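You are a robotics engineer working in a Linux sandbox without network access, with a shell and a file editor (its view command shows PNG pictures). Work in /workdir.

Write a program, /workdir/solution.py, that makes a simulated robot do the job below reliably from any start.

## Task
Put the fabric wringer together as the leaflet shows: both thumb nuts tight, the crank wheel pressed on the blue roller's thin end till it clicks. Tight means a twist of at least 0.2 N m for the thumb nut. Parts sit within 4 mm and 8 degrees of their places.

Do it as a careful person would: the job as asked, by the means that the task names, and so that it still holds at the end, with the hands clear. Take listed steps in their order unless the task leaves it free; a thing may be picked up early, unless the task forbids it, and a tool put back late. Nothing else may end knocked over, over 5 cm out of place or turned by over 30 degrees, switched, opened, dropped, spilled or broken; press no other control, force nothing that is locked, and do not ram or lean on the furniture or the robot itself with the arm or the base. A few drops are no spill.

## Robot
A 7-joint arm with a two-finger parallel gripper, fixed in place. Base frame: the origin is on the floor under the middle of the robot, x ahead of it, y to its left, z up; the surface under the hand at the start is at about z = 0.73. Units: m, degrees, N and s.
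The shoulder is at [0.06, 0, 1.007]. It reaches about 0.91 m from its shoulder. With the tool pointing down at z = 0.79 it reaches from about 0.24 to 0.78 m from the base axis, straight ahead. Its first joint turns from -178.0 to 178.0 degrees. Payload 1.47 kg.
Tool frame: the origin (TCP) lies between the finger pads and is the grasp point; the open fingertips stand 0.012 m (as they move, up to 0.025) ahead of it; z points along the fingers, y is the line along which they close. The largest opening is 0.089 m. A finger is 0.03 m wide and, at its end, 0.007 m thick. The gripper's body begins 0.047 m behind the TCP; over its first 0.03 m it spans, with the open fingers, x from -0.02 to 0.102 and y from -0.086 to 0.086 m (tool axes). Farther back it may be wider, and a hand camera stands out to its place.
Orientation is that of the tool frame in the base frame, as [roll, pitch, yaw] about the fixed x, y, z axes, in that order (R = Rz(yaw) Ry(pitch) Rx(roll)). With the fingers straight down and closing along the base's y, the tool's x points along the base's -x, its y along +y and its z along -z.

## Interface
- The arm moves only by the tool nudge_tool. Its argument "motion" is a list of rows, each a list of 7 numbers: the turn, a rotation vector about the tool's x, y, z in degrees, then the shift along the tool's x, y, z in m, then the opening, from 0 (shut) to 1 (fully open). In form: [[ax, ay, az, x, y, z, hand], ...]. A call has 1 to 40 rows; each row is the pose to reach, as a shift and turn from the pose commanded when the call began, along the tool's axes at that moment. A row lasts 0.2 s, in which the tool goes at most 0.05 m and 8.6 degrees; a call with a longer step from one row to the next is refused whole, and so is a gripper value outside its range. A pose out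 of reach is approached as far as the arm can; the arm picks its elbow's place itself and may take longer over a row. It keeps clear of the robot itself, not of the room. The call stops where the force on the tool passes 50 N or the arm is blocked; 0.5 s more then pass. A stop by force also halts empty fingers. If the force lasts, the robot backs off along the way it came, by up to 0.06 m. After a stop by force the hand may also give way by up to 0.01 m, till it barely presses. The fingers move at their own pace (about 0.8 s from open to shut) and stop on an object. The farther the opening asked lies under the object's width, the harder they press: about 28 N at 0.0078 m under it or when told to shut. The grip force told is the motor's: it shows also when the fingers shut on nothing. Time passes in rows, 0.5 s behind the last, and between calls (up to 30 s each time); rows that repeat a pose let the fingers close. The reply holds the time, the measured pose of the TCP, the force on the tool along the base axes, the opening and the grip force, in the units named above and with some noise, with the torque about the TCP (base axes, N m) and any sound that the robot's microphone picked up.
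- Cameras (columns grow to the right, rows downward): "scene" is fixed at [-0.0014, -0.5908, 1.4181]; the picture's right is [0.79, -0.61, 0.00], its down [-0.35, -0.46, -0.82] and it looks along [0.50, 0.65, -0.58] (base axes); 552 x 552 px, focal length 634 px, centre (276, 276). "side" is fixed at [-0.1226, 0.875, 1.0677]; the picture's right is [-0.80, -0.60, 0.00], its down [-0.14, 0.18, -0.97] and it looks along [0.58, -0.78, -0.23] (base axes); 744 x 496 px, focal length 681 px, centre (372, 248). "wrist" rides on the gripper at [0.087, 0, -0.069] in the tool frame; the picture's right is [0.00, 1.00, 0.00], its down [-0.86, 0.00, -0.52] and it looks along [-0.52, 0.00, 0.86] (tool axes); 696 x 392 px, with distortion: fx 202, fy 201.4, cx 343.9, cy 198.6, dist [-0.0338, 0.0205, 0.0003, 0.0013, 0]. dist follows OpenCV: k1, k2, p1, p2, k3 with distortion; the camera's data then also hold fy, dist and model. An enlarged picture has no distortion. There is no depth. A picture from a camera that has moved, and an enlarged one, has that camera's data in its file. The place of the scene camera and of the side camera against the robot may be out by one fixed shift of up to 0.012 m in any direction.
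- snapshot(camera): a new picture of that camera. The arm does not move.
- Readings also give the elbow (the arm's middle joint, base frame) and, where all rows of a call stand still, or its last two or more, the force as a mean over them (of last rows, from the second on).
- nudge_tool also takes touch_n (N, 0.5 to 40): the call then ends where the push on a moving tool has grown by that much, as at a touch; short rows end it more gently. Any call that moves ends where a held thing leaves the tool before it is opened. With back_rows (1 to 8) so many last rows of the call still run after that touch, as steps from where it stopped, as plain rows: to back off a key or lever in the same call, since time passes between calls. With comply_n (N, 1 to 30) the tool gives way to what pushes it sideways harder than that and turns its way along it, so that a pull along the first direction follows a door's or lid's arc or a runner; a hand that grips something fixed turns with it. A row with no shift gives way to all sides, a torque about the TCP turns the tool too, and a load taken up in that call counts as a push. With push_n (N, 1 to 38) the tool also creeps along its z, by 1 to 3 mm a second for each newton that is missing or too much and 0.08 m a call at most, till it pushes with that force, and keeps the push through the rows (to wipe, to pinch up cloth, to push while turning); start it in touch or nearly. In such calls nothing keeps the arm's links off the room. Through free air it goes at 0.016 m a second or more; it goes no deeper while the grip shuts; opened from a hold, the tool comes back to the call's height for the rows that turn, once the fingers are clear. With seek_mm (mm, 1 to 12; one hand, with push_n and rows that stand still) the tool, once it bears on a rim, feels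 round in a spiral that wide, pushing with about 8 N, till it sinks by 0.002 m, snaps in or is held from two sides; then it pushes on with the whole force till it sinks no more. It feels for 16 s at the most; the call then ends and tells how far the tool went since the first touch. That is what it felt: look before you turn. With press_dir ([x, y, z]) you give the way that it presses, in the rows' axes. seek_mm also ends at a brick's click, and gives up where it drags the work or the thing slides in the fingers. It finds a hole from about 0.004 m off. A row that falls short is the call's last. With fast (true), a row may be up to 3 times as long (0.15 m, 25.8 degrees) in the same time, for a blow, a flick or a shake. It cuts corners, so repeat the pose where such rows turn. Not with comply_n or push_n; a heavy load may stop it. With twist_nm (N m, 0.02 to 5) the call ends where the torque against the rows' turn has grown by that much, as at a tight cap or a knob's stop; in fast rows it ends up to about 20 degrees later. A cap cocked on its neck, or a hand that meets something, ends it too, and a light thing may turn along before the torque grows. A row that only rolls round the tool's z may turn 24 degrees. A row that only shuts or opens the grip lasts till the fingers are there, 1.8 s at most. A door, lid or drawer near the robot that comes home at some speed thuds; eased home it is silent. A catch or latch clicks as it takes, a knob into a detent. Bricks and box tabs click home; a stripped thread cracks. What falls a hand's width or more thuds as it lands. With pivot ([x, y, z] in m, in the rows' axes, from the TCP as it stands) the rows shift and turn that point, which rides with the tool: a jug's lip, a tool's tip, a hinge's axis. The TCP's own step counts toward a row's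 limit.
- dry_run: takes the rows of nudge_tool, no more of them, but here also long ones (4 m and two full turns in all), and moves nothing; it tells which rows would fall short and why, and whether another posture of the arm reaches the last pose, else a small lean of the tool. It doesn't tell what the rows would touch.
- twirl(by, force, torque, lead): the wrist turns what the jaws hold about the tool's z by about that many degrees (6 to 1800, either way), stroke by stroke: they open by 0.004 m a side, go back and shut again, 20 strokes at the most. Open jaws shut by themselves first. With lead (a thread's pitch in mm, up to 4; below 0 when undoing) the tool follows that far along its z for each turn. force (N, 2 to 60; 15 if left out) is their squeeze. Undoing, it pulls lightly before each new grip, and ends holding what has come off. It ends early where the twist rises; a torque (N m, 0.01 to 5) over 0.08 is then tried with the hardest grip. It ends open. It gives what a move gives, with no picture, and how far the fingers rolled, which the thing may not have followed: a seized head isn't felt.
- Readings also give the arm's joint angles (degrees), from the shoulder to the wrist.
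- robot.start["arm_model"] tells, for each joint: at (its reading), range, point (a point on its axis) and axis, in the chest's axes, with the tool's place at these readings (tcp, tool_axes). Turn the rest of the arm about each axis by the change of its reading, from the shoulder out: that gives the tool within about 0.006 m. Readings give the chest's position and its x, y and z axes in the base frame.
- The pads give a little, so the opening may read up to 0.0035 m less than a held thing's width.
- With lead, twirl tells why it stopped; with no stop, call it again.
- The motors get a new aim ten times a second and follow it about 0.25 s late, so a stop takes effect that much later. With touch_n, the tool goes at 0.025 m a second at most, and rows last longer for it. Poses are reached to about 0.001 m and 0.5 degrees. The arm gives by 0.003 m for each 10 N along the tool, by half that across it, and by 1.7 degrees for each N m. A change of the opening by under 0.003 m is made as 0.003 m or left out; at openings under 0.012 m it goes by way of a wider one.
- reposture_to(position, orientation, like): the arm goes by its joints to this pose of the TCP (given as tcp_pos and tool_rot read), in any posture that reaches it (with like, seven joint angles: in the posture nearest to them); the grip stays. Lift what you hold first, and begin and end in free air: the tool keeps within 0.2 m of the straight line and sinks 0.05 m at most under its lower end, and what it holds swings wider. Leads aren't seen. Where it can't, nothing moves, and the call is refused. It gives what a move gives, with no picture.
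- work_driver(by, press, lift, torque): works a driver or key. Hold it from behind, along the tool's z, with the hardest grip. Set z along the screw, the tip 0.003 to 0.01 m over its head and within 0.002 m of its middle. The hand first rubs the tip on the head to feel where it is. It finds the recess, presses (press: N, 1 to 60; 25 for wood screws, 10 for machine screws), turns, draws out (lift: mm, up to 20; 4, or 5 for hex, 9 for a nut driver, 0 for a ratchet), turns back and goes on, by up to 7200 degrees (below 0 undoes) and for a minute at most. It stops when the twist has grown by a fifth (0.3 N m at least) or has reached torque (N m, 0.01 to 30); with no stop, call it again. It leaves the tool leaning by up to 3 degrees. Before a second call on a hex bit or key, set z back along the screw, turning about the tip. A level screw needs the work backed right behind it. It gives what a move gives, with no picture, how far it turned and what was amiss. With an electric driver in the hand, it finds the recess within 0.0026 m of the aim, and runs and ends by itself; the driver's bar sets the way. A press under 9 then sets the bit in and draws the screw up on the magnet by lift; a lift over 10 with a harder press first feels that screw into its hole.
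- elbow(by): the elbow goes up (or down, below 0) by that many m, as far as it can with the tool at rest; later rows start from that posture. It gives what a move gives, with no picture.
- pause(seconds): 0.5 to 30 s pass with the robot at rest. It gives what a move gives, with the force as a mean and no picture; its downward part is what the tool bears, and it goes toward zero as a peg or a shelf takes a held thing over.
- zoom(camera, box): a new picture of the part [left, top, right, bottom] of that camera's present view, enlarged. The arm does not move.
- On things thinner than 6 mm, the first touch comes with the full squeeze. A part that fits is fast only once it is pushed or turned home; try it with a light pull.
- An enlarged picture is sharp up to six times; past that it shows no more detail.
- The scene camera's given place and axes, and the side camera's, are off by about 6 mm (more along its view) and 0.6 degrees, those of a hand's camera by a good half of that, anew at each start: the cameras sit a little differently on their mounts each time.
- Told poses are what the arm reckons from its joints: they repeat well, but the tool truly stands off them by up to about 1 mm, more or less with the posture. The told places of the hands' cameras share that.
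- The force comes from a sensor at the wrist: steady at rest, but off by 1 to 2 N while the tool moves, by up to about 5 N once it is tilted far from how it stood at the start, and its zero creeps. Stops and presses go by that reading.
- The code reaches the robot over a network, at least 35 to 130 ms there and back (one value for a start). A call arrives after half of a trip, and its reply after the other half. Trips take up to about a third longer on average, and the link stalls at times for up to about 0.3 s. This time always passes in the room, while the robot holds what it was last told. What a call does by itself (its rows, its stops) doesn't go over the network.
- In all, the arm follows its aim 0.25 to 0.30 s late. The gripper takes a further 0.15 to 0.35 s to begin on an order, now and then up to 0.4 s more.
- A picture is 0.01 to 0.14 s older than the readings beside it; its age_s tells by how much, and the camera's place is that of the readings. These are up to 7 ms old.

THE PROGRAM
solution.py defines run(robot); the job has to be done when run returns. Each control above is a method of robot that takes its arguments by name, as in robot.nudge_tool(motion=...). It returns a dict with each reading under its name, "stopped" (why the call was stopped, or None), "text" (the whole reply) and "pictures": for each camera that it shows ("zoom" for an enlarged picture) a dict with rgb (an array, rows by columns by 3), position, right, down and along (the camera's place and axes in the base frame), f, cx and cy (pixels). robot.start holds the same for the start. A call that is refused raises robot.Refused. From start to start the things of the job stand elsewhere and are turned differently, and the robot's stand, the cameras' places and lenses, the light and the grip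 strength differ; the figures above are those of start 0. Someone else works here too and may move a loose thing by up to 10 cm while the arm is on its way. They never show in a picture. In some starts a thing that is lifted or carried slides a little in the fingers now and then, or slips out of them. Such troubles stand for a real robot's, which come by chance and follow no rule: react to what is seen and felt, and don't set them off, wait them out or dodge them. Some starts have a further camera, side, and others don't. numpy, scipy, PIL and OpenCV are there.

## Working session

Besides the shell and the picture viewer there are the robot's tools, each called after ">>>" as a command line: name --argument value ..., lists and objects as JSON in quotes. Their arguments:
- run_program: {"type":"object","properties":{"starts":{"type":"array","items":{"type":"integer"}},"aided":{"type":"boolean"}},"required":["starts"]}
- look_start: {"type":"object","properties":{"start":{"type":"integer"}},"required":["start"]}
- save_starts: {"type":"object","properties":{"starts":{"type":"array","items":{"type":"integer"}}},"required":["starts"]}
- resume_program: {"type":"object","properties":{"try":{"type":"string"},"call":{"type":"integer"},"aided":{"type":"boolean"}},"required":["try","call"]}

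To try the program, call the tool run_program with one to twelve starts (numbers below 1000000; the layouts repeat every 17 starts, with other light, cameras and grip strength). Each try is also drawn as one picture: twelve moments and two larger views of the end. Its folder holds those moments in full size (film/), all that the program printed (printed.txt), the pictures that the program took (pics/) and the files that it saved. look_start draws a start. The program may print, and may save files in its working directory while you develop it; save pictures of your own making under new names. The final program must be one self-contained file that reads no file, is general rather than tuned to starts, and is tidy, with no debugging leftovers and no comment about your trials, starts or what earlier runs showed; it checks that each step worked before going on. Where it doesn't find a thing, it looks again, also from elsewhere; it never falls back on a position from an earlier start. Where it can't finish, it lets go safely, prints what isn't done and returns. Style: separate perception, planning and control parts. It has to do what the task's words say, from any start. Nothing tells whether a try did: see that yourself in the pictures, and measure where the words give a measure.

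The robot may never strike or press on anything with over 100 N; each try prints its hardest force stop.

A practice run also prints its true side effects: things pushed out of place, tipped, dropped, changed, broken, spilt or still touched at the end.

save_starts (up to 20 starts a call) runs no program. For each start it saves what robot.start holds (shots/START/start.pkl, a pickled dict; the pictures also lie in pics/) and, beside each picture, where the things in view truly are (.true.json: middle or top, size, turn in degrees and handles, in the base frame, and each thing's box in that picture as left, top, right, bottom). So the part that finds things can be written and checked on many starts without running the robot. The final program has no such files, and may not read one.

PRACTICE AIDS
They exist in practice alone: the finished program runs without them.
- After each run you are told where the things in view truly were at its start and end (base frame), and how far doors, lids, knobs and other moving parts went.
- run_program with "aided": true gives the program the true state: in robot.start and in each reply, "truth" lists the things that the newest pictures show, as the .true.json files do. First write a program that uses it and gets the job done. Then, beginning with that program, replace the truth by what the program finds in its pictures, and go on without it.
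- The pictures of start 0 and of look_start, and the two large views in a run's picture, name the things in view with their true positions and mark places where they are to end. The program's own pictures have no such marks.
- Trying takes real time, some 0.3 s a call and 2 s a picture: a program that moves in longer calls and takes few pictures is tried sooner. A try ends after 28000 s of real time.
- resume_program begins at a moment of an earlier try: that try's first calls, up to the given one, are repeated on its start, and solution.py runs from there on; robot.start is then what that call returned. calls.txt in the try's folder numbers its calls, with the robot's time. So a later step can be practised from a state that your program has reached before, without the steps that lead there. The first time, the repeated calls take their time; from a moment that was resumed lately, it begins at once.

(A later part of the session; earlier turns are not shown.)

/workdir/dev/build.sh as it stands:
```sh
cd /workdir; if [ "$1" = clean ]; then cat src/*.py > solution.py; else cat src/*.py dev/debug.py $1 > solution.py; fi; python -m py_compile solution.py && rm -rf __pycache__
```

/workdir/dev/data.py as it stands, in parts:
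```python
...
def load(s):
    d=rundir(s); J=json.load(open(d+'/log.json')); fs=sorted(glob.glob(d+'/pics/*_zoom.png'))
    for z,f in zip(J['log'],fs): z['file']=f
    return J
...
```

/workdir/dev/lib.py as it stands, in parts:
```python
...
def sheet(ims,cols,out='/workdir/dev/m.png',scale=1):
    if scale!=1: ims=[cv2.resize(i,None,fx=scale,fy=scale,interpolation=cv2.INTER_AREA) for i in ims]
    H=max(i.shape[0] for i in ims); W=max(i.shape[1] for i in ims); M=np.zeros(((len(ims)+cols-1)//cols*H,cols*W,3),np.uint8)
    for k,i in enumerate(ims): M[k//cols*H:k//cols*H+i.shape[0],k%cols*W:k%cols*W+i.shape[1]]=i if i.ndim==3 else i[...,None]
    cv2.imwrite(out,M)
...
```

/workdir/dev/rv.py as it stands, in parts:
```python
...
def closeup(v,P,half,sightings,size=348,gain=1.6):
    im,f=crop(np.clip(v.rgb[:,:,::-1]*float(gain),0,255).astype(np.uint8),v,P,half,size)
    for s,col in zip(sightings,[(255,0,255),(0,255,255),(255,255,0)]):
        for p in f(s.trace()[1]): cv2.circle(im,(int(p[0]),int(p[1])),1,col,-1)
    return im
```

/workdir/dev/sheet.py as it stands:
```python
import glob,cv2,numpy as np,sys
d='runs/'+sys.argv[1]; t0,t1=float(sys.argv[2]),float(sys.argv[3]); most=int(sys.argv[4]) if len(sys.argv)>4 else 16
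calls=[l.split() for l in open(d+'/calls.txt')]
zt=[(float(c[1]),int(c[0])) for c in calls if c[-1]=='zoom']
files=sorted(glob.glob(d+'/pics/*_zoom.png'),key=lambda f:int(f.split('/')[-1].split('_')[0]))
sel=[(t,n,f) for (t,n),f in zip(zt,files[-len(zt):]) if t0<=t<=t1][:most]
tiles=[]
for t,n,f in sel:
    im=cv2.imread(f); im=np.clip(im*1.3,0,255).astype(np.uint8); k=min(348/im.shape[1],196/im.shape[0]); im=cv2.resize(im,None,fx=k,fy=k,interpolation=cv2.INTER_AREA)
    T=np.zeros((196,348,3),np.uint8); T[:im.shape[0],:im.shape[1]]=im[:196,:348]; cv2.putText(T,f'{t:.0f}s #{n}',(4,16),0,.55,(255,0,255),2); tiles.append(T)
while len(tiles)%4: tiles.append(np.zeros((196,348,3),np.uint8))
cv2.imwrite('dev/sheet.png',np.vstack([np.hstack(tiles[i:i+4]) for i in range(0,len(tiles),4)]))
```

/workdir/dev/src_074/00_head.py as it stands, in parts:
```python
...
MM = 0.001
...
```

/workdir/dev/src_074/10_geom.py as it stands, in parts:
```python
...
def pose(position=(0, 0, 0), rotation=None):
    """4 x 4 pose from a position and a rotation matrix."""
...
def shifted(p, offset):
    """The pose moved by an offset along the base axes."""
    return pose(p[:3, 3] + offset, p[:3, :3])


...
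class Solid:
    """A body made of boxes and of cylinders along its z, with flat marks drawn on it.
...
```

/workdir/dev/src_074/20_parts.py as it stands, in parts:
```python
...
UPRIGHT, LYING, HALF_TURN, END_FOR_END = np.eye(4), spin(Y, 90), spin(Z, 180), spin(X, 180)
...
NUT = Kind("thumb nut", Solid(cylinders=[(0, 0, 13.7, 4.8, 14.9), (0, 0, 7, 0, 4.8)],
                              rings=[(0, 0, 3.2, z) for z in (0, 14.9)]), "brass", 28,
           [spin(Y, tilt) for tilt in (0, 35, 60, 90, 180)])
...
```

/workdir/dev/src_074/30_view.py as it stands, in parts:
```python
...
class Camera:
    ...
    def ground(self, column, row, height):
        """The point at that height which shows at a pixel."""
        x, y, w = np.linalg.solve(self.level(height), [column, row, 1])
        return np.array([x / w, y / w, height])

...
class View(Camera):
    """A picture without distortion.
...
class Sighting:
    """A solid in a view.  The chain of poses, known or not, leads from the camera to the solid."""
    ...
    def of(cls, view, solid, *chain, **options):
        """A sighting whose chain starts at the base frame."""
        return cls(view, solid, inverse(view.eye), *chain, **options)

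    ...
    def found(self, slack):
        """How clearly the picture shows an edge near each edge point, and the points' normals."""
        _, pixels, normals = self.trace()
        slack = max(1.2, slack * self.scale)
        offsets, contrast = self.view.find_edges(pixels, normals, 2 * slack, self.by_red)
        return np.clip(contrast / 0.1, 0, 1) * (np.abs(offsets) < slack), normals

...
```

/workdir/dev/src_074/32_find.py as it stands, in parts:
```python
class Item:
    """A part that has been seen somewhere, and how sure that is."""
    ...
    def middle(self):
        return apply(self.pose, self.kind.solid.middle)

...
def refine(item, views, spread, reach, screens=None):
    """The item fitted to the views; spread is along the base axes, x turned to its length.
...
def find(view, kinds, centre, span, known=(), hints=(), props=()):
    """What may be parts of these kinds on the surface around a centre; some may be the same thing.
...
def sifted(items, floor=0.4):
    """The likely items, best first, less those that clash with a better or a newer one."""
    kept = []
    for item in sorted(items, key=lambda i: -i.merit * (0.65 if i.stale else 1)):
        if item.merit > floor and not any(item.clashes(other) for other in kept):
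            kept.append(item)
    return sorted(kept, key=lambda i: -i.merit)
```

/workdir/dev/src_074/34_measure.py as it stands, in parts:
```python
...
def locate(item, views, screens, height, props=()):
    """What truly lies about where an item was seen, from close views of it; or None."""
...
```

```bash
cd /workdir && sed -n 384,470p runs/074_start171/calls.txt | awk '{printf "%s:%s:%s ", $1,$2,substr($4,1,5)}'; echo; python dev/sheet.py 074_start171 780 1300 24
```

```text
384:588.2:nudge 385:590.2:nudge 386:590.3:zoom 387:591.8:nudge 388:592.2:dry_r 389:596.1:nudge 390:596.2:zoom 391:597.7:nudge 392:597.9:zoom 393:599.3:nudge 394:600.2:nudge 395:601.9:nudge 396:609.0:nudge 397:610.3:nudge 398:611.3:nudge 399:676.0:twirl 400:677.1:nudge 401:739.5:twirl 402:740.6:nudge 403:776.6:twirl 404:777.9:nudge 405:779.1:nudge 406:780.1:nudge 407:780.3:dry_r 408:782.6:nudge 409:782.7:zoom 410:784.3:dry_r 411:788.4:nudge 412:788.5:zoom 413:788.7:dry_r 414:790.6:nudge 415:790.7:zoom 416:791.5:dry_r 417:793.2:nudge 418:794.3:nudge 419:796.1:nudge 420:798.2:nudge 421:798.3:zoom 422:799.9:nudge 423:800.3:dry_r 424:802.4:nudge 425:802.6:dry_r 426:805.9:nudge 427:806.1:zoom 428:807.0:dry_r 429:810.9:nudge 430:811.0:zoom 431:811.2:dry_r 432:813.1:nudge 433:813.2:zoom 434:814.0:dry_r 435:815.5:nudge 436:816.6:nudge 437:819.4:nudge 438:821.1:nudge 439:821.2:zoom 440:822.8:nudge 441:823.2:dry_r 442:826.5:nudge 443:826.7:dry_r 444:829.1:nudge 445:829.3:zoom 446:830.8:nudge 447:830.9:zoom 448:832.4:nudge 449:833.3:nudge 450:834.9:nudge 451:836.2:nudge 452:837.3:nudge 453:899.6:twirl 454:900.7:nudge 455:960.2:twirl 456:961.3:nudge 457:1021.3:twirl 458:1022.4:nudge 459:1082.8:twirl 460:1083.9:nudge 461:1144.0:twirl 462:1145.0:nudge 463:1145.2:dry_r 464:1151.3:nudge 465:1151.5:zoom 466:1151.9:dry_r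 467:1156.2:nudge 468:1156.3:zoom 469:1156.6:dry_r 470:1160.0:nudge 
```

View /workdir/dev/sheet.png

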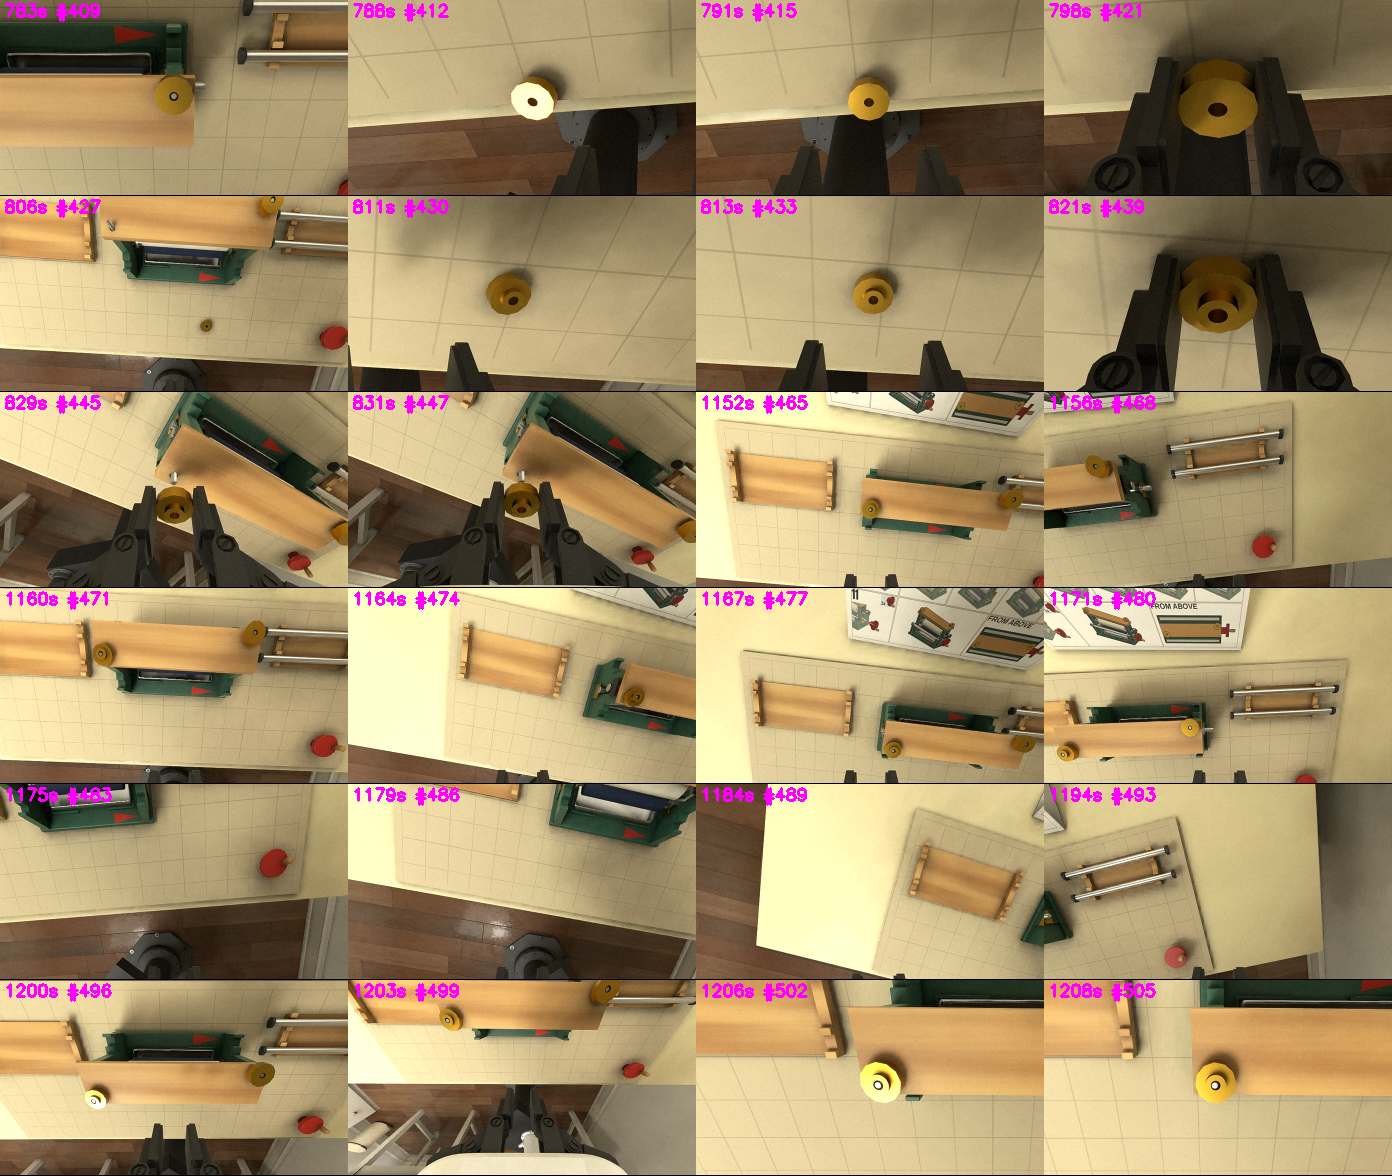

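```bash
cd /workdir && awk '{printf "%s:%s:%s ", $1,$2,substr($4,1,5)}' runs/074_start172/calls.txt | tr ' ' '\n' | awk -F: '$2>560 && $2<790' | tr '\n' ' '; echo; python dev/sheet.py 074_start172 590 800 24; sed -n 330,576p src/42_plan.py
```

```text
338:562.5:nudge 339:564.4:nudge 340:565.6:nudge 341:566.9:nudge 342:567.1:dry_r 343:568.9:nudge 344:569.0:zoom 345:569.8:dry_r 346:571.9:nudge 347:572.0:zoom 348:572.1:dry_r 349:574.2:nudge 350:574.3:zoom 351:576.0:dry_r 352:578.1:nudge 353:578.2:zoom 354:578.3:dry_r 355:580.2:nudge 356:580.3:zoom 357:581.1:dry_r 358:582.8:nudge 359:583.8:nudge 360:586.1:nudge 361:587.4:nudge 362:587.4:zoom 363:589.0:nudge 364:589.4:dry_r 365:593.6:nudge 366:593.8:dry_r 367:596.4:nudge 368:596.5:zoom 369:598.6:nudge 370:598.7:zoom 371:600.2:nudge 372:601.0:nudge 373:602.8:nudge 374:604.3:nudge 375:605.7:nudge 376:608.4:nudge 377:609.5:nudge 378:610.7:nudge 379:612.0:nudge 380:612.2:dry_r 381:614.2:nudge 382:614.4:zoom 383:617.5:dry_r 384:623.2:nudge 385:623.2:zoom 386:623.4:dry_r 387:625.2:nudge 388:625.4:zoom 389:626.5:dry_r 390:628.3:nudge 391:628.4:zoom 392:628.6:dry_r 393:630.5:nudge 394:630.6:zoom 395:631.0:dry_r 396:632.6:nudge 397:633.7:nudge 398:635.6:nudge 399:637.1:nudge 400:637.2:zoom 401:638.7:nudge 402:638.9:dry_r 403:642.3:nudge 404:643.9:dry_r 405:647.9:nudge 406:648.0:zoom 407:648.2:dry_r 408:650.0:nudge 409:650.1:zoom 410:650.6:dry_r 411:652.2:nudge 412:653.3:nudge 413:655.1:nudge 414:656.6:nudge 415:656.7:zoom 416:658.2:nudge 417:658.4:dry_r 418:662.9:nudge 419:663.0:dry_r 420:665.9:nudge 421:666.0:zoom 422:668.5:nudge 423:668.6:zoom 424:670.2:nudge 425:671.0:nudge 426:672.9:nudge 427:674.0:nudge 428:675.2:nudge 429:676.5:nudge 430:677.6:nudge 431:677.9:dry_r 432:682.4:nudge 433:682.6:zoom 434:684.2:dry_r 435:686.3:nudge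 436:686.4:zoom 437:686.8:dry_r 438:690.4:nudge 439:690.5:zoom 440:691.0:dry_r 441:694.4:nudge 442:694.5:zoom 443:695.0:dry_r 444:698.4:nudge 445:698.5:zoom 446:699.1:dry_r 447:701.8:nudge 448:701.9:zoom 449:702.4:dry_r 450:706.0:nudge 451:706.1:zoom 452:706.7:dry_r 453:710.5:nudge 454:710.6:zoom 455:711.1:dry_r 456:714.8:nudge 457:714.9:zoom 458:715.4:dry_r 459:719.6:nudge 460:719.7:zoom 461:720.3:dry_r 462:729.0:nudge 463:730.0:nudge 464:730.1:zoom 465:730.4:dry_r 466:735.1:nudge 467:735.2:zoom 468:735.4:dry_r 469:737.5:nudge 470:737.6:zoom 471:737.8:dry_r 472:741.8:nudge 473:741.9:zoom 474:742.3:dry_r 475:745.5:nudge 476:745.6:zoom 477:746.1:dry_r 478:749.6:nudge 479:749.7:zoom 480:750.1:dry_r 481:753.6:nudge 482:753.7:zoom 483:754.0:dry_r 484:756.6:nudge 485:756.7:zoom 486:757.1:dry_r 487:760.8:nudge 488:760.9:zoom 489:761.4:dry_r 490:765.7:nudge 491:765.8:zoom 492:766.2:dry_r 493:769.8:nudge 494:769.9:zoom 495:770.5:dry_r 496:774.7:nudge 497:774.8:zoom 498:775.1:dry_r 499:784.5:nudge 500:785.6:nudge 501:785.7:zoom 502:786.0:dry_r 
        if item.kind.patch is not None:
            efforts += [8 * (1 + tool[2, 2]) for tool, _ in picks]
        best = (np.inf, None, None)
        for index in np.argsort(efforts):
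            tool, width = picks[index]
            for spare, narrowness in ((0.016, 0), (0.007, 0.4)):
                cost = efforts[index] + narrowness
                if cost < best[0]:
                    cost += self.crowding(tool, width + spare, without)
                    cost += 1.5 * (item.kind in SMALL_KINDS and self.hidden(item, hovering(tool)))
                    best = min(best, (cost, tool, width + spare), key=lambda option: option[0])
        return best

    def best_put(self, item, grip, goals, drops):
        """Cost, goal and height of release of the easiest way to bring a gripped item there."""
        opening = grip.width + RELEASE
        options = []
        for goal in goals:
            for drop in drops:
                tool = shifted(goal @ grip.pose, drop * Z)
                if tool[2, 2] < -0.25 and self.off_floor(tool, grip.width):
                    crowding = self.crowding(tool, opening, item)
                    if np.isfinite(crowding):
                        cost = 0.5 * crowding + (drop - drops[0]) / 0.01 + self.aversion(tool)
                        options.append((cost, goal, drop, tool))
                        break
        if not options:
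            return np.inf, None, None
        tools = [o[3] for o in options]
        costs = np.minimum(self.efforts(tools), self.efforts(tools, 0.018) + 0.7)
        costs += [o[0] for o in options]
        return costs.min(), *options[costs.argmin()][1:3]

    def plan(self, item, grips, goals, drops=(0.0,), likenesses=(UPRIGHT,), patience=12):
        """The cheapest way to bring an item to one of the goals, or None."""
        best = None
        for grip in sorted(grips, key=lambda g: g.cost):
            if patience == 0:
                break
            if not self.off_floor(shifted(goals[0] @ grip.pose, drops[-1] * Z), grip.width):
                continue
            taking, pick, opening = self.best_pick(item, [grip], likenesses, item)
            if np.isfinite(taking):
                putting, goal, drop = self.best_put(item, grip, goals, drops)
                if np.isfinite(putting):
                    patience -= 1
                    if best is None or grip.cost + taking + putting < best.cost:
                        best = Plan(grip.cost + taking + putting, grip, pick, opening, goal, drop)
        return best

    def suits(self, item, plan):
        """Whether a plan's pick is still clear of the things around the item."""
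        return np.isfinite(self.crowding(plan.pick, plan.opening, item, 1.6 * MM))

    def plan_fitting(self, item, step):
        """The way from where an item lies straight into the wringer, if there is one."""
        kind = item.kind
        if kind is self.bench.overturned:
            return None
        likenesses = [like for like in kind.likenesses
                      if kind.patch is not None or (item.pose @ like)[2, 2] > 0.95]
        return self.plan(item, fitting_grips(kind), [self.bench.frame @ s for s in step.seats],
                         step.drops, likenesses)

    def plan_somersault(self, item):
        """The best pose at which to lay an overturned part down right side up, or None."""
        strips = self.bench.free_strips(item, 0.05)
        arcs = [somersault(item.kind, strip) for strip in strips]
        costs = np.array([self.efforts(arc, 0.02).max() + self.aversion(arc[0]) for arc in arcs])
        for index in np.argsort(costs)[:np.isfinite(costs).sum()]:
            if all(np.isfinite(self.crowding(tool, item.kind.across + RELEASE, item, 8 * MM))
                   for tool in arcs[index]):
                return strips[index]
        return None

    def plan_overturning(self, item):
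        """The way to take an overturned part by one end, if there is room to turn it over."""
        kind, grip = item.kind, end_grip(item.kind)
        cost, pick, opening = self.best_pick(item, [grip], kind.likenesses, item)
        if not np.isfinite(cost) or self.plan_somersault(item) is None:
            return None
        return Plan(cost, grip, pick, opening, pick @ inverse(grip.pose), 0)

    def plan_bringing_out(self, item):
        """The way for an overturned part to a place where it can be taken by one end."""
        kind, grip, likenesses = item.kind, end_grip(item.kind), item.kind.likenesses
        goals = [strip for strip in self.bench.free_strips(item)
                 if np.isfinite(self.best_pick(Item(kind, strip), [grip], likenesses, item)[0])]
        return self.plan(item, fitting_grips(kind), goals, likenesses=likenesses) if goals else None

    def plan_shifting(self, item):
        """The way to a roomy spot: upright if possible, else lying so that it can be stood up."""
        kind, spots = item.kind, self.bench.free_spots(item, 4)
        uprights = (UPRIGHT, END_FOR_END) if kind in (SPRING, BEARING) else (UPRIGHT,)
        depths = {0.0, self.bench.sunk(item)}
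        if self.bench.in_frame(item):
            depths |= {1.5 * MM, 7 * MM, 13 * MM}  # ribs or the pan's rim may be in the way

        def grips_for(rest):
            return [grip for sunk in depths for grip in shifting_grips(item, rest, sunk)]

        for rest in uprights:
            plan = self.plan(item, grips_for(rest), placings(kind, rest, spots[:2]))
            if plan:
                return plan
        down = item.pose[:3, :3].T @ -Z
        side = unit(down * (1, 1, 0)) if abs(down[2]) < 0.9 else Y
        if not kind.round:
            side = Y * (np.sign(side[1]) or 1)
        lying = pose(rotation=aligning(side, -Z))
        grips = [grip for rest in uprights for grip in shifting_grips(Item(kind, lying), rest)
                 if (rest @ grip.pose)[2, 2] < -0.45]
        goals = placings(kind, lying, spots)
        costs = np.array([self.best_pick(Item(kind, goal), grips, [UPRIGHT], item)[0]
                          for goal in goals])
        goals = [goals[i] for i in np.argsort(costs)[:6] if np.isfinite(costs[i])]
        return self.plan(item, grips_for(lying), goals) if goals else None

    def plan_dragging(self, item):
        """Where the shut fingers press on a hemmed-in part, and the way to draw it out, or None."""
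        outline = apply(item.pose, item.kind.skin)
        if abs(outline[:, 2].min() - self.bench.level_under(item)) > 4 * MM:
            return None
        tops = []
        for along in (0, 0.05, -0.05) if item.kind in LONG_KINDS else (0,):
            place = item.middle + along * item.anchor()[:3, 0]
            around = outline[np.hypot(*(outline - place)[:, :2].T) < 0.016]
            tops.append(place * (1, 1, 0) + (around[:, 2].max() + fingertip(0)) * Z)
        here, options = self.bench.gap(outline, item), []
        spots = np.array(self.bench.spots)[:, :3, 3]
        for yaw in range(0, 360, 15):
            way = 0.04 * turn(Z, yaw) @ X
            gaps = [self.bench.gap(outline + share * way, item) for share in (0.2, 0.4, 0.7, 1)]
            if min(gaps) > min(here, 4 * MM) - MM:
                astray = np.hypot(*(item.middle + way - spots)[:, :2].T).min()
                options.append((astray / 3 - gaps[-1] - min(gaps), way))
        for top, (_, way) in itertools.product(tops, sorted(options, key=lambda option: option[0])):
            tools = [pose(top, downward(heading(way) + yaw)) for yaw in (0, 180, 90, -90)]
            costs = self.efforts(tools) + (0, 0, 1, 1) + [
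                self.aversion(t) + sum(self.crowding(shifted(t, share * way), 0, item)
                                       for share in (0, 0.5, 1)) for t in tools]
            if np.isfinite(costs.min()):
                return tools[costs.argmin()], way
        return None

    def can_put(self, step):
        """Whether some grip takes a step's part up to its place and into it."""
        goals = [self.bench.frame @ seat for seat in step.seats]
        run_up = 0.04 * self.bench.frame[:3, :3] @ step.way
        for grip in fitting_grips(step.kind):
            efforts = self.efforts([shifted(goal @ grip.pose, run_up) for goal in goals], 0.018)
            within = list(itertools.compress(goals, np.isfinite(efforts)))
            if np.isfinite(self.best_put(None, grip, within, step.drops)[0]):
                return True
        return False

    def plan_turning(self, item, step):
        """A pose of the wringer at which the hand reaches a step's place, if it doesn't as it is.

        The wringer is also drawn in, so that it has room to be turned back.
        """
        if self.can_put(step):
            return None
        options = []
        for angle, way in itertools.product(range(30, 121, 15), ENDS):
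            other = Planner(self.kinematics, copy.copy(self.bench), self.eye)
            stance = self.bench.frame @ pose(-WHEEL_ROOM * X, turn(Z, way * angle))
            other.bench.frame = stance
            if self.bench.room_to_turn(stance) and other.can_put(step):
                options.append((cost_of(other.plan_fitting(item, step)) + angle / 90, stance))
        return min(options, key=lambda option: option[0])[1] if options else None

    def wringer_handle(self, goal):
        """The tool's pose in the frame that holds the top bar best on the way to a goal."""
        def cost(handle):
            joints, strains = self.kinematics.postures([self.bench.frame @ handle, goal @ handle])
            return strains.sum() + np.ptp(joints, axis=0).max() / 100

        grips = [Grip(BAR.across, (0, 0, 12), e * Y, -Z, 11) for e in ENDS]
        return min((BAR_SEAT @ grip.pose for grip in grips), key=cost)

    def cleared(self, tool, cloud):
        """The pose, raised till a cloud of points that rides with the tool is clear of all."""
        while True:
            points = apply(tool, cloud)
            room = min(self.bench.gap(points, None, self.MARGIN),
                       points[:, 2].min() - self.bench.height)
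            if room > self.MARGIN - 0.1 * MM:
                return tool
            tool = shifted(tool, max(self.MARGIN - room, 5 * MM) * Z)

    def within_reach(self, tool, cloud):
        """The nearest pose in free air that the arm reaches: more upright, or nearer its middle."""
        outward = (tool[:3, 3] - self.kinematics.shoulder) * (1, 1, 0)
        inward = unit(outward) * np.sign(0.4 - np.linalg.norm(outward))
        lean, axis = angle_between(tool[:3, 2], -Z), np.cross(tool[:3, 2], -Z)
        righted = [pose(tool[:3, 3], turn(axis, by) @ tool[:3, :3])
                   for by in np.arange(2, min(lean, 15) + 0.1, 2)]
        drawn_in = [shifted(tool, by * inward) for by in np.arange(1, 20) * 0.015]
        for option in [tool, *righted, *drawn_in]:
            free = self.cleared(option, cloud)
            if np.isfinite(self.efforts([free], 0.015)[0]):
                return free
        return None

    def path(self, start, joints, end, end_joints, cloud, inward=0.0):
        """Waypoints that rise over whatever lies between two poses, and turn as the joints do.

        inward: how far the path bends toward the robot.
        """
        turned = np.abs(end_joints - joints)[4:].max()
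        count = math.ceil(max(1, gap_between(start, end)[0] / 0.025, turned / 12))
        shares = np.linspace(0, 1, count + 1)
        guides = self.kinematics.forward(joints + np.outer(shares, end_joints - joints))[0]
        ends = np.array([start[:3, 3], end[:3, 3]]) - guides[[0, -1], :3, 3] * (1, 1, 0)
        poses = [pose(guide[:3, 3] * (1, 1, 0) + ends[0] + s * (ends[1] - ends[0]), guide[:3, :3])
                 for s, guide in zip(shares, guides)]
        poses = [shifted(p, -inward * math.sin(math.pi * s) ** 0.5 * unit(p[:3, 3] * (1, 1, 0)))
                 for s, p in zip(shares[1:-1], poses[1:-1])]
        poses = between([start, *poses, end], 0.05, 10)
        heights = np.array([self.cleared(p, cloud)[2, 3] for p in poses])
        heights = np.minimum(np.maximum.accumulate(heights),
                             np.maximum.accumulate(heights[::-1])[::-1])
        heights = ndimage.maximum_filter1d(heights, 3, mode="nearest")
        return [shifted(p, (h - p[2, 3]) * Z) for p, h in zip(poses, heights)] + [end]


def crosswise(frame):
    """The heading across the frame that leads away from the robot."""
    return heading(frame[:3, 1] * np.copysign(1, frame[:3, 1] @ frame[:3, 3]))


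def hovering(pick):
    """The tool pose from which the hand has its last look at a part."""
    return shifted(pick @ pose(-0.05 * Z), 0.025 * Z)


def viewpoint(camera, point, yaw, distance, aside=15, lean=0):
    """The tool pose from which a point lies that far from the hand camera.

    aside: the angle from the fingers' direction to the point.  lean: how far the fingers point
    away from straight down, toward the camera's side.
    """
    rotation = downward(yaw) @ turn(Y, lean)
    return pose(point - rotation @ (camera.told[:3, 3] + distance * turn(Y, -aside) @ Z), rotation)
```

View /workdir/dev/sheet.png

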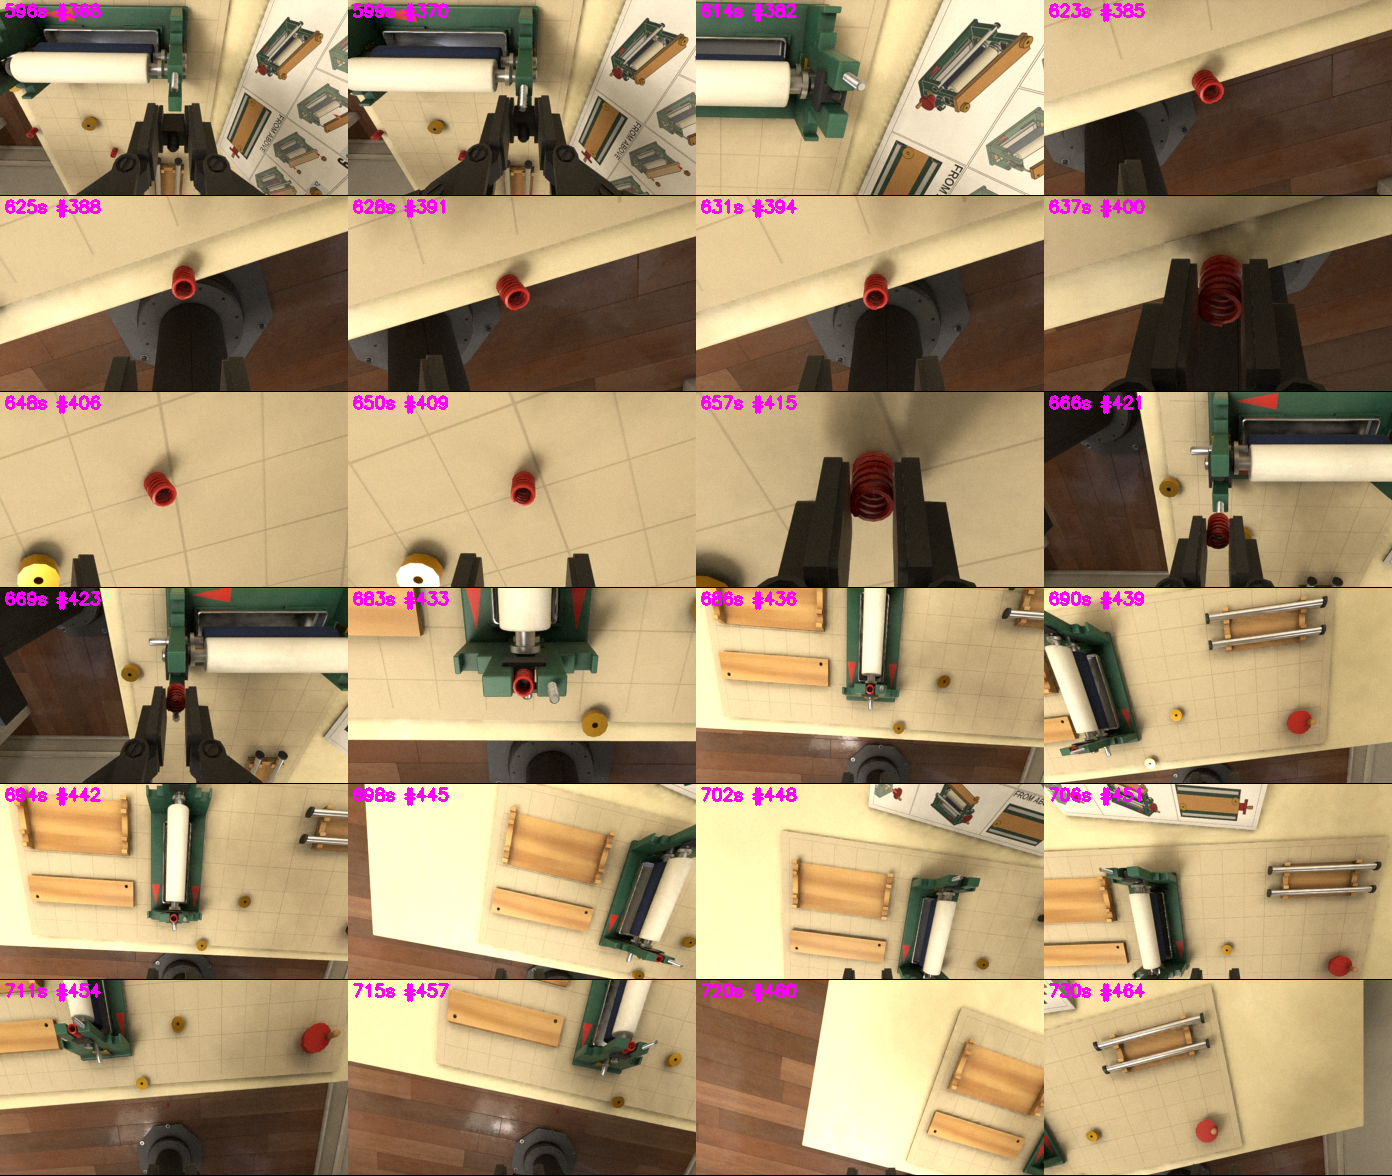

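```bash
cd /workdir/dev && cat data.py | head -40; cat resume.sh; cat > clean.py <<'E'
exec(open('/workdir/dev/rv.py').read())
class Clean:
    """zoom pictures of any run, by call number"""
    def __init__(s,name):
        s.d='/workdir/runs/'+name
        ns=[int(l.split()[0]) for l in open(s.d+'/calls.txt') if l.split()[-1]=='zoom']
        fs=sorted(glob.glob(s.d+'/pics/*_zoom.png'),key=lambda f:int(f.split('/')[-1].split('_')[0]))
        s.f=dict(zip(ns,fs[-len(ns):])); s.mount=np.eye(4); s.balance=None
        w=json.load(open(s.d+'/pics/000_wrist.json')); s.w=w
    def view(s,n):
        j=json.load(open(s.f[n][:-3]+'json')); j['rgb']=cv2.imread(s.f[n])[:,:,::-1].copy()
        return View(j,s.mount,s.balance)
E
cat ../runs/074_start171/pics/$(ls ../runs/074_start171/pics | grep zoom.json | head -1); grep -h "twirl" ../runs/06[1]*/log.txt ../runs/056*/log.txt | cut -c1-70 | awk '{printf "%s%s%s ", $4,$5,$NF} /True/{print ""}' | head -30
```

```text
import json,glob,cv2,numpy as np
def rundir(s): return sorted(glob.glob(f'/workdir/runs/01[234]_start{s}'))[-1]
def load(s):
    d=rundir(s); J=json.load(open(d+'/log.json')); fs=sorted(glob.glob(d+'/pics/*_zoom.png'))
    for z,f in zip(J['log'],fs): z['file']=f
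    return J
def pic(z): return {**{k:z[k] for k in ('position','right','down','along','f','cx','cy')},'rgb':cv2.imread(z['file'])[:,:,::-1].copy()}
cd /workdir; python - "$@" <<'X'
import sys,pickle,glob,base64
d=glob.glob(f'/workdir/runs/{sys.argv[1]}')[0]; S=pickle.load(open(d+'/states.pkl','rb')); n=int(sys.argv[2])
open('dev/_resume.py','w').write(f"\nimport base64\n_D.resume=_pickle.loads(base64.b64decode({base64.b64encode(S[n])!r})); _D.n={n}\n"+(open(sys.argv[3]).read() if len(sys.argv)>3 else ''))
X
bash dev/build.sh dev/_resume.py
{"position": [0.5476, 0.0516, 1.1882], "right": [0.1053, -0.9944, 0.0014], "down": [-0.9551, -0.1006, 0.2788], "along": [-0.2771, -0.0307, -0.9604], "f": 197.6, "cx": 346.5, "cy": 197.5, "age_s": 0.107}(1080.0,False)178.9] (890.0,False)174.9] twirlthefo (210.0,True)173.1] 
(1060.0,False)177.4] (900.0,False)174.4] twirlthefo (207.0,True)] grep: ../runs/056*/log.txt: No such file or directory
```

```bash
cd /workdir && grep -h "twirl\|STEP thumb" runs/0[3-6]*/log.txt | grep -v "  !" | sed 's/.*twirl (\([0-9.]*\), \(\w*\)) \[.* \([0-9.]*\) *\]/\1:\3:\2/; s/.*STEP.*/|/' | tr '\n' ' ' | sed 's/:False//g; s/\.0:/:/g' | cut -c1-3500; echo; grep -h "! twirl" runs/0[3-6]*/log.txt | cut -d'!' -f2 | cut -c1-200 | sed 's/[0-9.]\+/N/g' | sort | uniq -c | sort -rn | head
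```

```text
| 1070:176.1 900:175.2 226:172.7:True | 1050:178.3 900:174.6 246:173.7:True | 1050:178.4 900:176.1 219:174.9:True | 1050:177.4 900:175.9 226:174.2:True | 1040:177.7 900:173.5 245:173.7:True | 1060:176.1 900:174.2 220:173.8:True | 1050:178.5 900:173.2 223:173.5:True | 1050: 900:173.7 222:173.4:True | 1070:177.2 900:173.6 221:172.6:True | 1060:177.1 900:174.3 221:173.5:True | 1040:177.9 900:174.1 272:173.5:True | 1050:176.2 890:175.3 246:174.3:True | 1060:178.7 920:174.6 221:174.1:True | 1060:176.9 900:173.7 221:174.4:True | 1080:177.6 920:174.4 182::True | 1060:172.3 900:175.3 219:174.4:True | 1070: 900:173.3 222:174.8:True | | | 1040:178.7 900: 247::True | 1070:176.7 900:174.6 220:174.1:True | 1050:176.5 900:174.5 253::True | 1080:177.5 890:174.8 204:172.4:True | 1050:177.4 900:173.7 210:174.3:True | | 1080:177.5 890:175.4 220:174.2:True | 1040:178.3 910:175.1 219:174.6:True | 1070:176.6 920:172.6 183:174.2:True | 1050:172.1 900:174.6 219:172.2:True | 1070:175.4 900:174.7 220:174.1:True | 1040:175.5 900:174.6 246::True | 1070:177.2 890: 220:173.1:True | | 1070:178.3 900:173.9 220:173.9:True | 1070:182.3 900:176.1 220:174.3:True | 1070:178.2 900:175.7 219:173.9:True | 1070:175.7 900: 220:173.9:True | 1070:178.1 900:174.3 183:173.9:True | 1070:176.9 900: 220:173.8:True | 1050:177.9 900:173.6 245:174.8:True | 1080:178.1 890:174.7 220:173.6:True | 1050:178.8 890:176.2 272:173.9:True | 1070:178.6 900:174.4 221:173.7:True | 1050: 900:174.2 221:173.7:True | 1060: 910:174.2 228:172.5:True | 1040:178.3 900:173.5 246::True | 1060: 900:174.5 205:174.4:True | 1070:177.2 900:175.3 206:173.1:True | | 1060:177.5 930:175.6 189:172.9:True | | | 1070:178.2 900: 183:173.4:True | | | 1050:177.1 900:174.5 221:173.9:True | | | 1080:177.5 910:175.8 220:172.1:True | | | 1070:175.3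 920:175.6 212:172.1:True | | 1040:173.4 900: 271:173.2:True | 1060:177.3 900:175.5 220:173.1:True | 1070:175.7 900:174.9 211:171.9:True | 1070:172.7 900:174.4 205:172.1:True | | 1060:178.1 900:173.8 205:173.9:True | 1060:174.9 900:173.4 205:172.9:True | 1070:178.1 900:174.8 220:174.6:True | 1040: 900:174.8 246:174.1:True | 1070:176.2 900: 189:172.7:True | 1060:178.3 900:175.8 219:174.3:True | 1070:177.1 900:173.1 222:173.6:True | 1050:176.3 900:173.9 222:173.3:True | | 1040:176.4 900:175.2 246:173.9:True | 1050:177.3 900:175.9 221:172.8:True | 1060: 900:174.7 220:173.5:True | 1070: 900:175.2 220:172.4:True | 1050:171.7 900:174.8 244:173.1:True | 1060:174.4 890:173.8 244:172.5:True | 1070:177.2 900:175.3 246:173.5:True | 1070:177.1 900:174.2 227:172.1:True | 1080:176.1 890:173.4 220:173.6:True | 1050:171.6 900:174.6 221:173.9:True | 1040:177.8 900:175.1 276:173.4:True | 1040:178.7 900: 244:174.9:True | 1080:177.6 910: 212:172.3:True | 1060:177.8 900:175.4 248:174.1:True | 1070:178.4 900:175.4 184:173.6:True | 1040:175.1 900:174.1 253:172.3:True | 1070:176.1 900:175.3 183:173.1:True | 1050:177.4 900:174.2 227:172.7:True | 1060:171.9 910:174.6 202:173.7:True | 1050:178.3 900:173.7 244:174.4:True | 1060:177.1 910:173.8 220:172.9:True | 1040:177.7 900:173.9 246:173.7:True | 1080:178.9 890:174.9 210:173.1:True | 1060:177.4 900:174.4 207::True 

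     85  twirl the twist at the wrist rose to the torque asked for
```

```bash
cd /workdir/dev && cat > t_nut.py <<'E'
exec(open('/workdir/dev/clean.py').read())
OVER=shifted(END_FOR_END,19.7*MM*Z)
DISC=(0,0,13.7,4.8,14.9)
TOP=Solid(rings=[(0,0,3.2,14.9)],plain_cylinders=[DISC])
BOT=Solid(cylinders=[(0,0,7,0,4.8)],rings=[(0,0,3.2,0)],plain_cylinders=[DISC])
R=Clean('074_start171'); ims=[]
for pair,h in (((412,415),.739),((430,433),.739),((502,505),.885)):
    vs=[R.view(n) for n in pair]; v=vs[-1]
    c=v.ground(348,196,h+.008)
    it=sifted(find(v,[NUT],c*(1,1,0)+h*Z,.1))[0]
    it=locate(it,vs,[[],[]],h)
    print(pair,round(it.merit,2),it.pose[2,2].round(2),(it.middle[2]-h)*1e3)
    up=it.pose if it.pose[2,2]>0 else it.pose@OVER
    for p,S in ((up,TOP),(up@OVER,BOT)):
        r=refine(Item(NUT,p),vs,(3,3,3,4,4,8),3*MM)
        ss=[Sighting.of(v,S,r.pose) for v in vs]
        print('   ',round(r.merit,2),[round(float((s.found(.6*MM)[0]**2).mean()),2) for s in ss],((r.pose[2,3]-h)*1e3).round(1))
        ims+=[closeup(v,r.middle,.02,[s],gain=1.1,size=300) for v,s in zip(vs,ss)]
sheet(ims,4)
E
OMP_NUM_THREADS=1 python t_nut.py
```

```text
(412, 415) 0.97 1.0 7.449999999999957
    0.97 [1.0, 1.0] -1.7
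    0.74 [0.05, 0.09] 18.0
(430, 433) 0.88 1.0 -1.5500000000000513
    0.88 [0.47, 0.28] -6.3
    0.9 [0.67, 0.78] 13.7
(502, 505) 0.9 1.0 -1.5499999999999403
    0.9 [0.32, 0.64] -7.5
    0.87 [0.65, 0.68] 12.2
```

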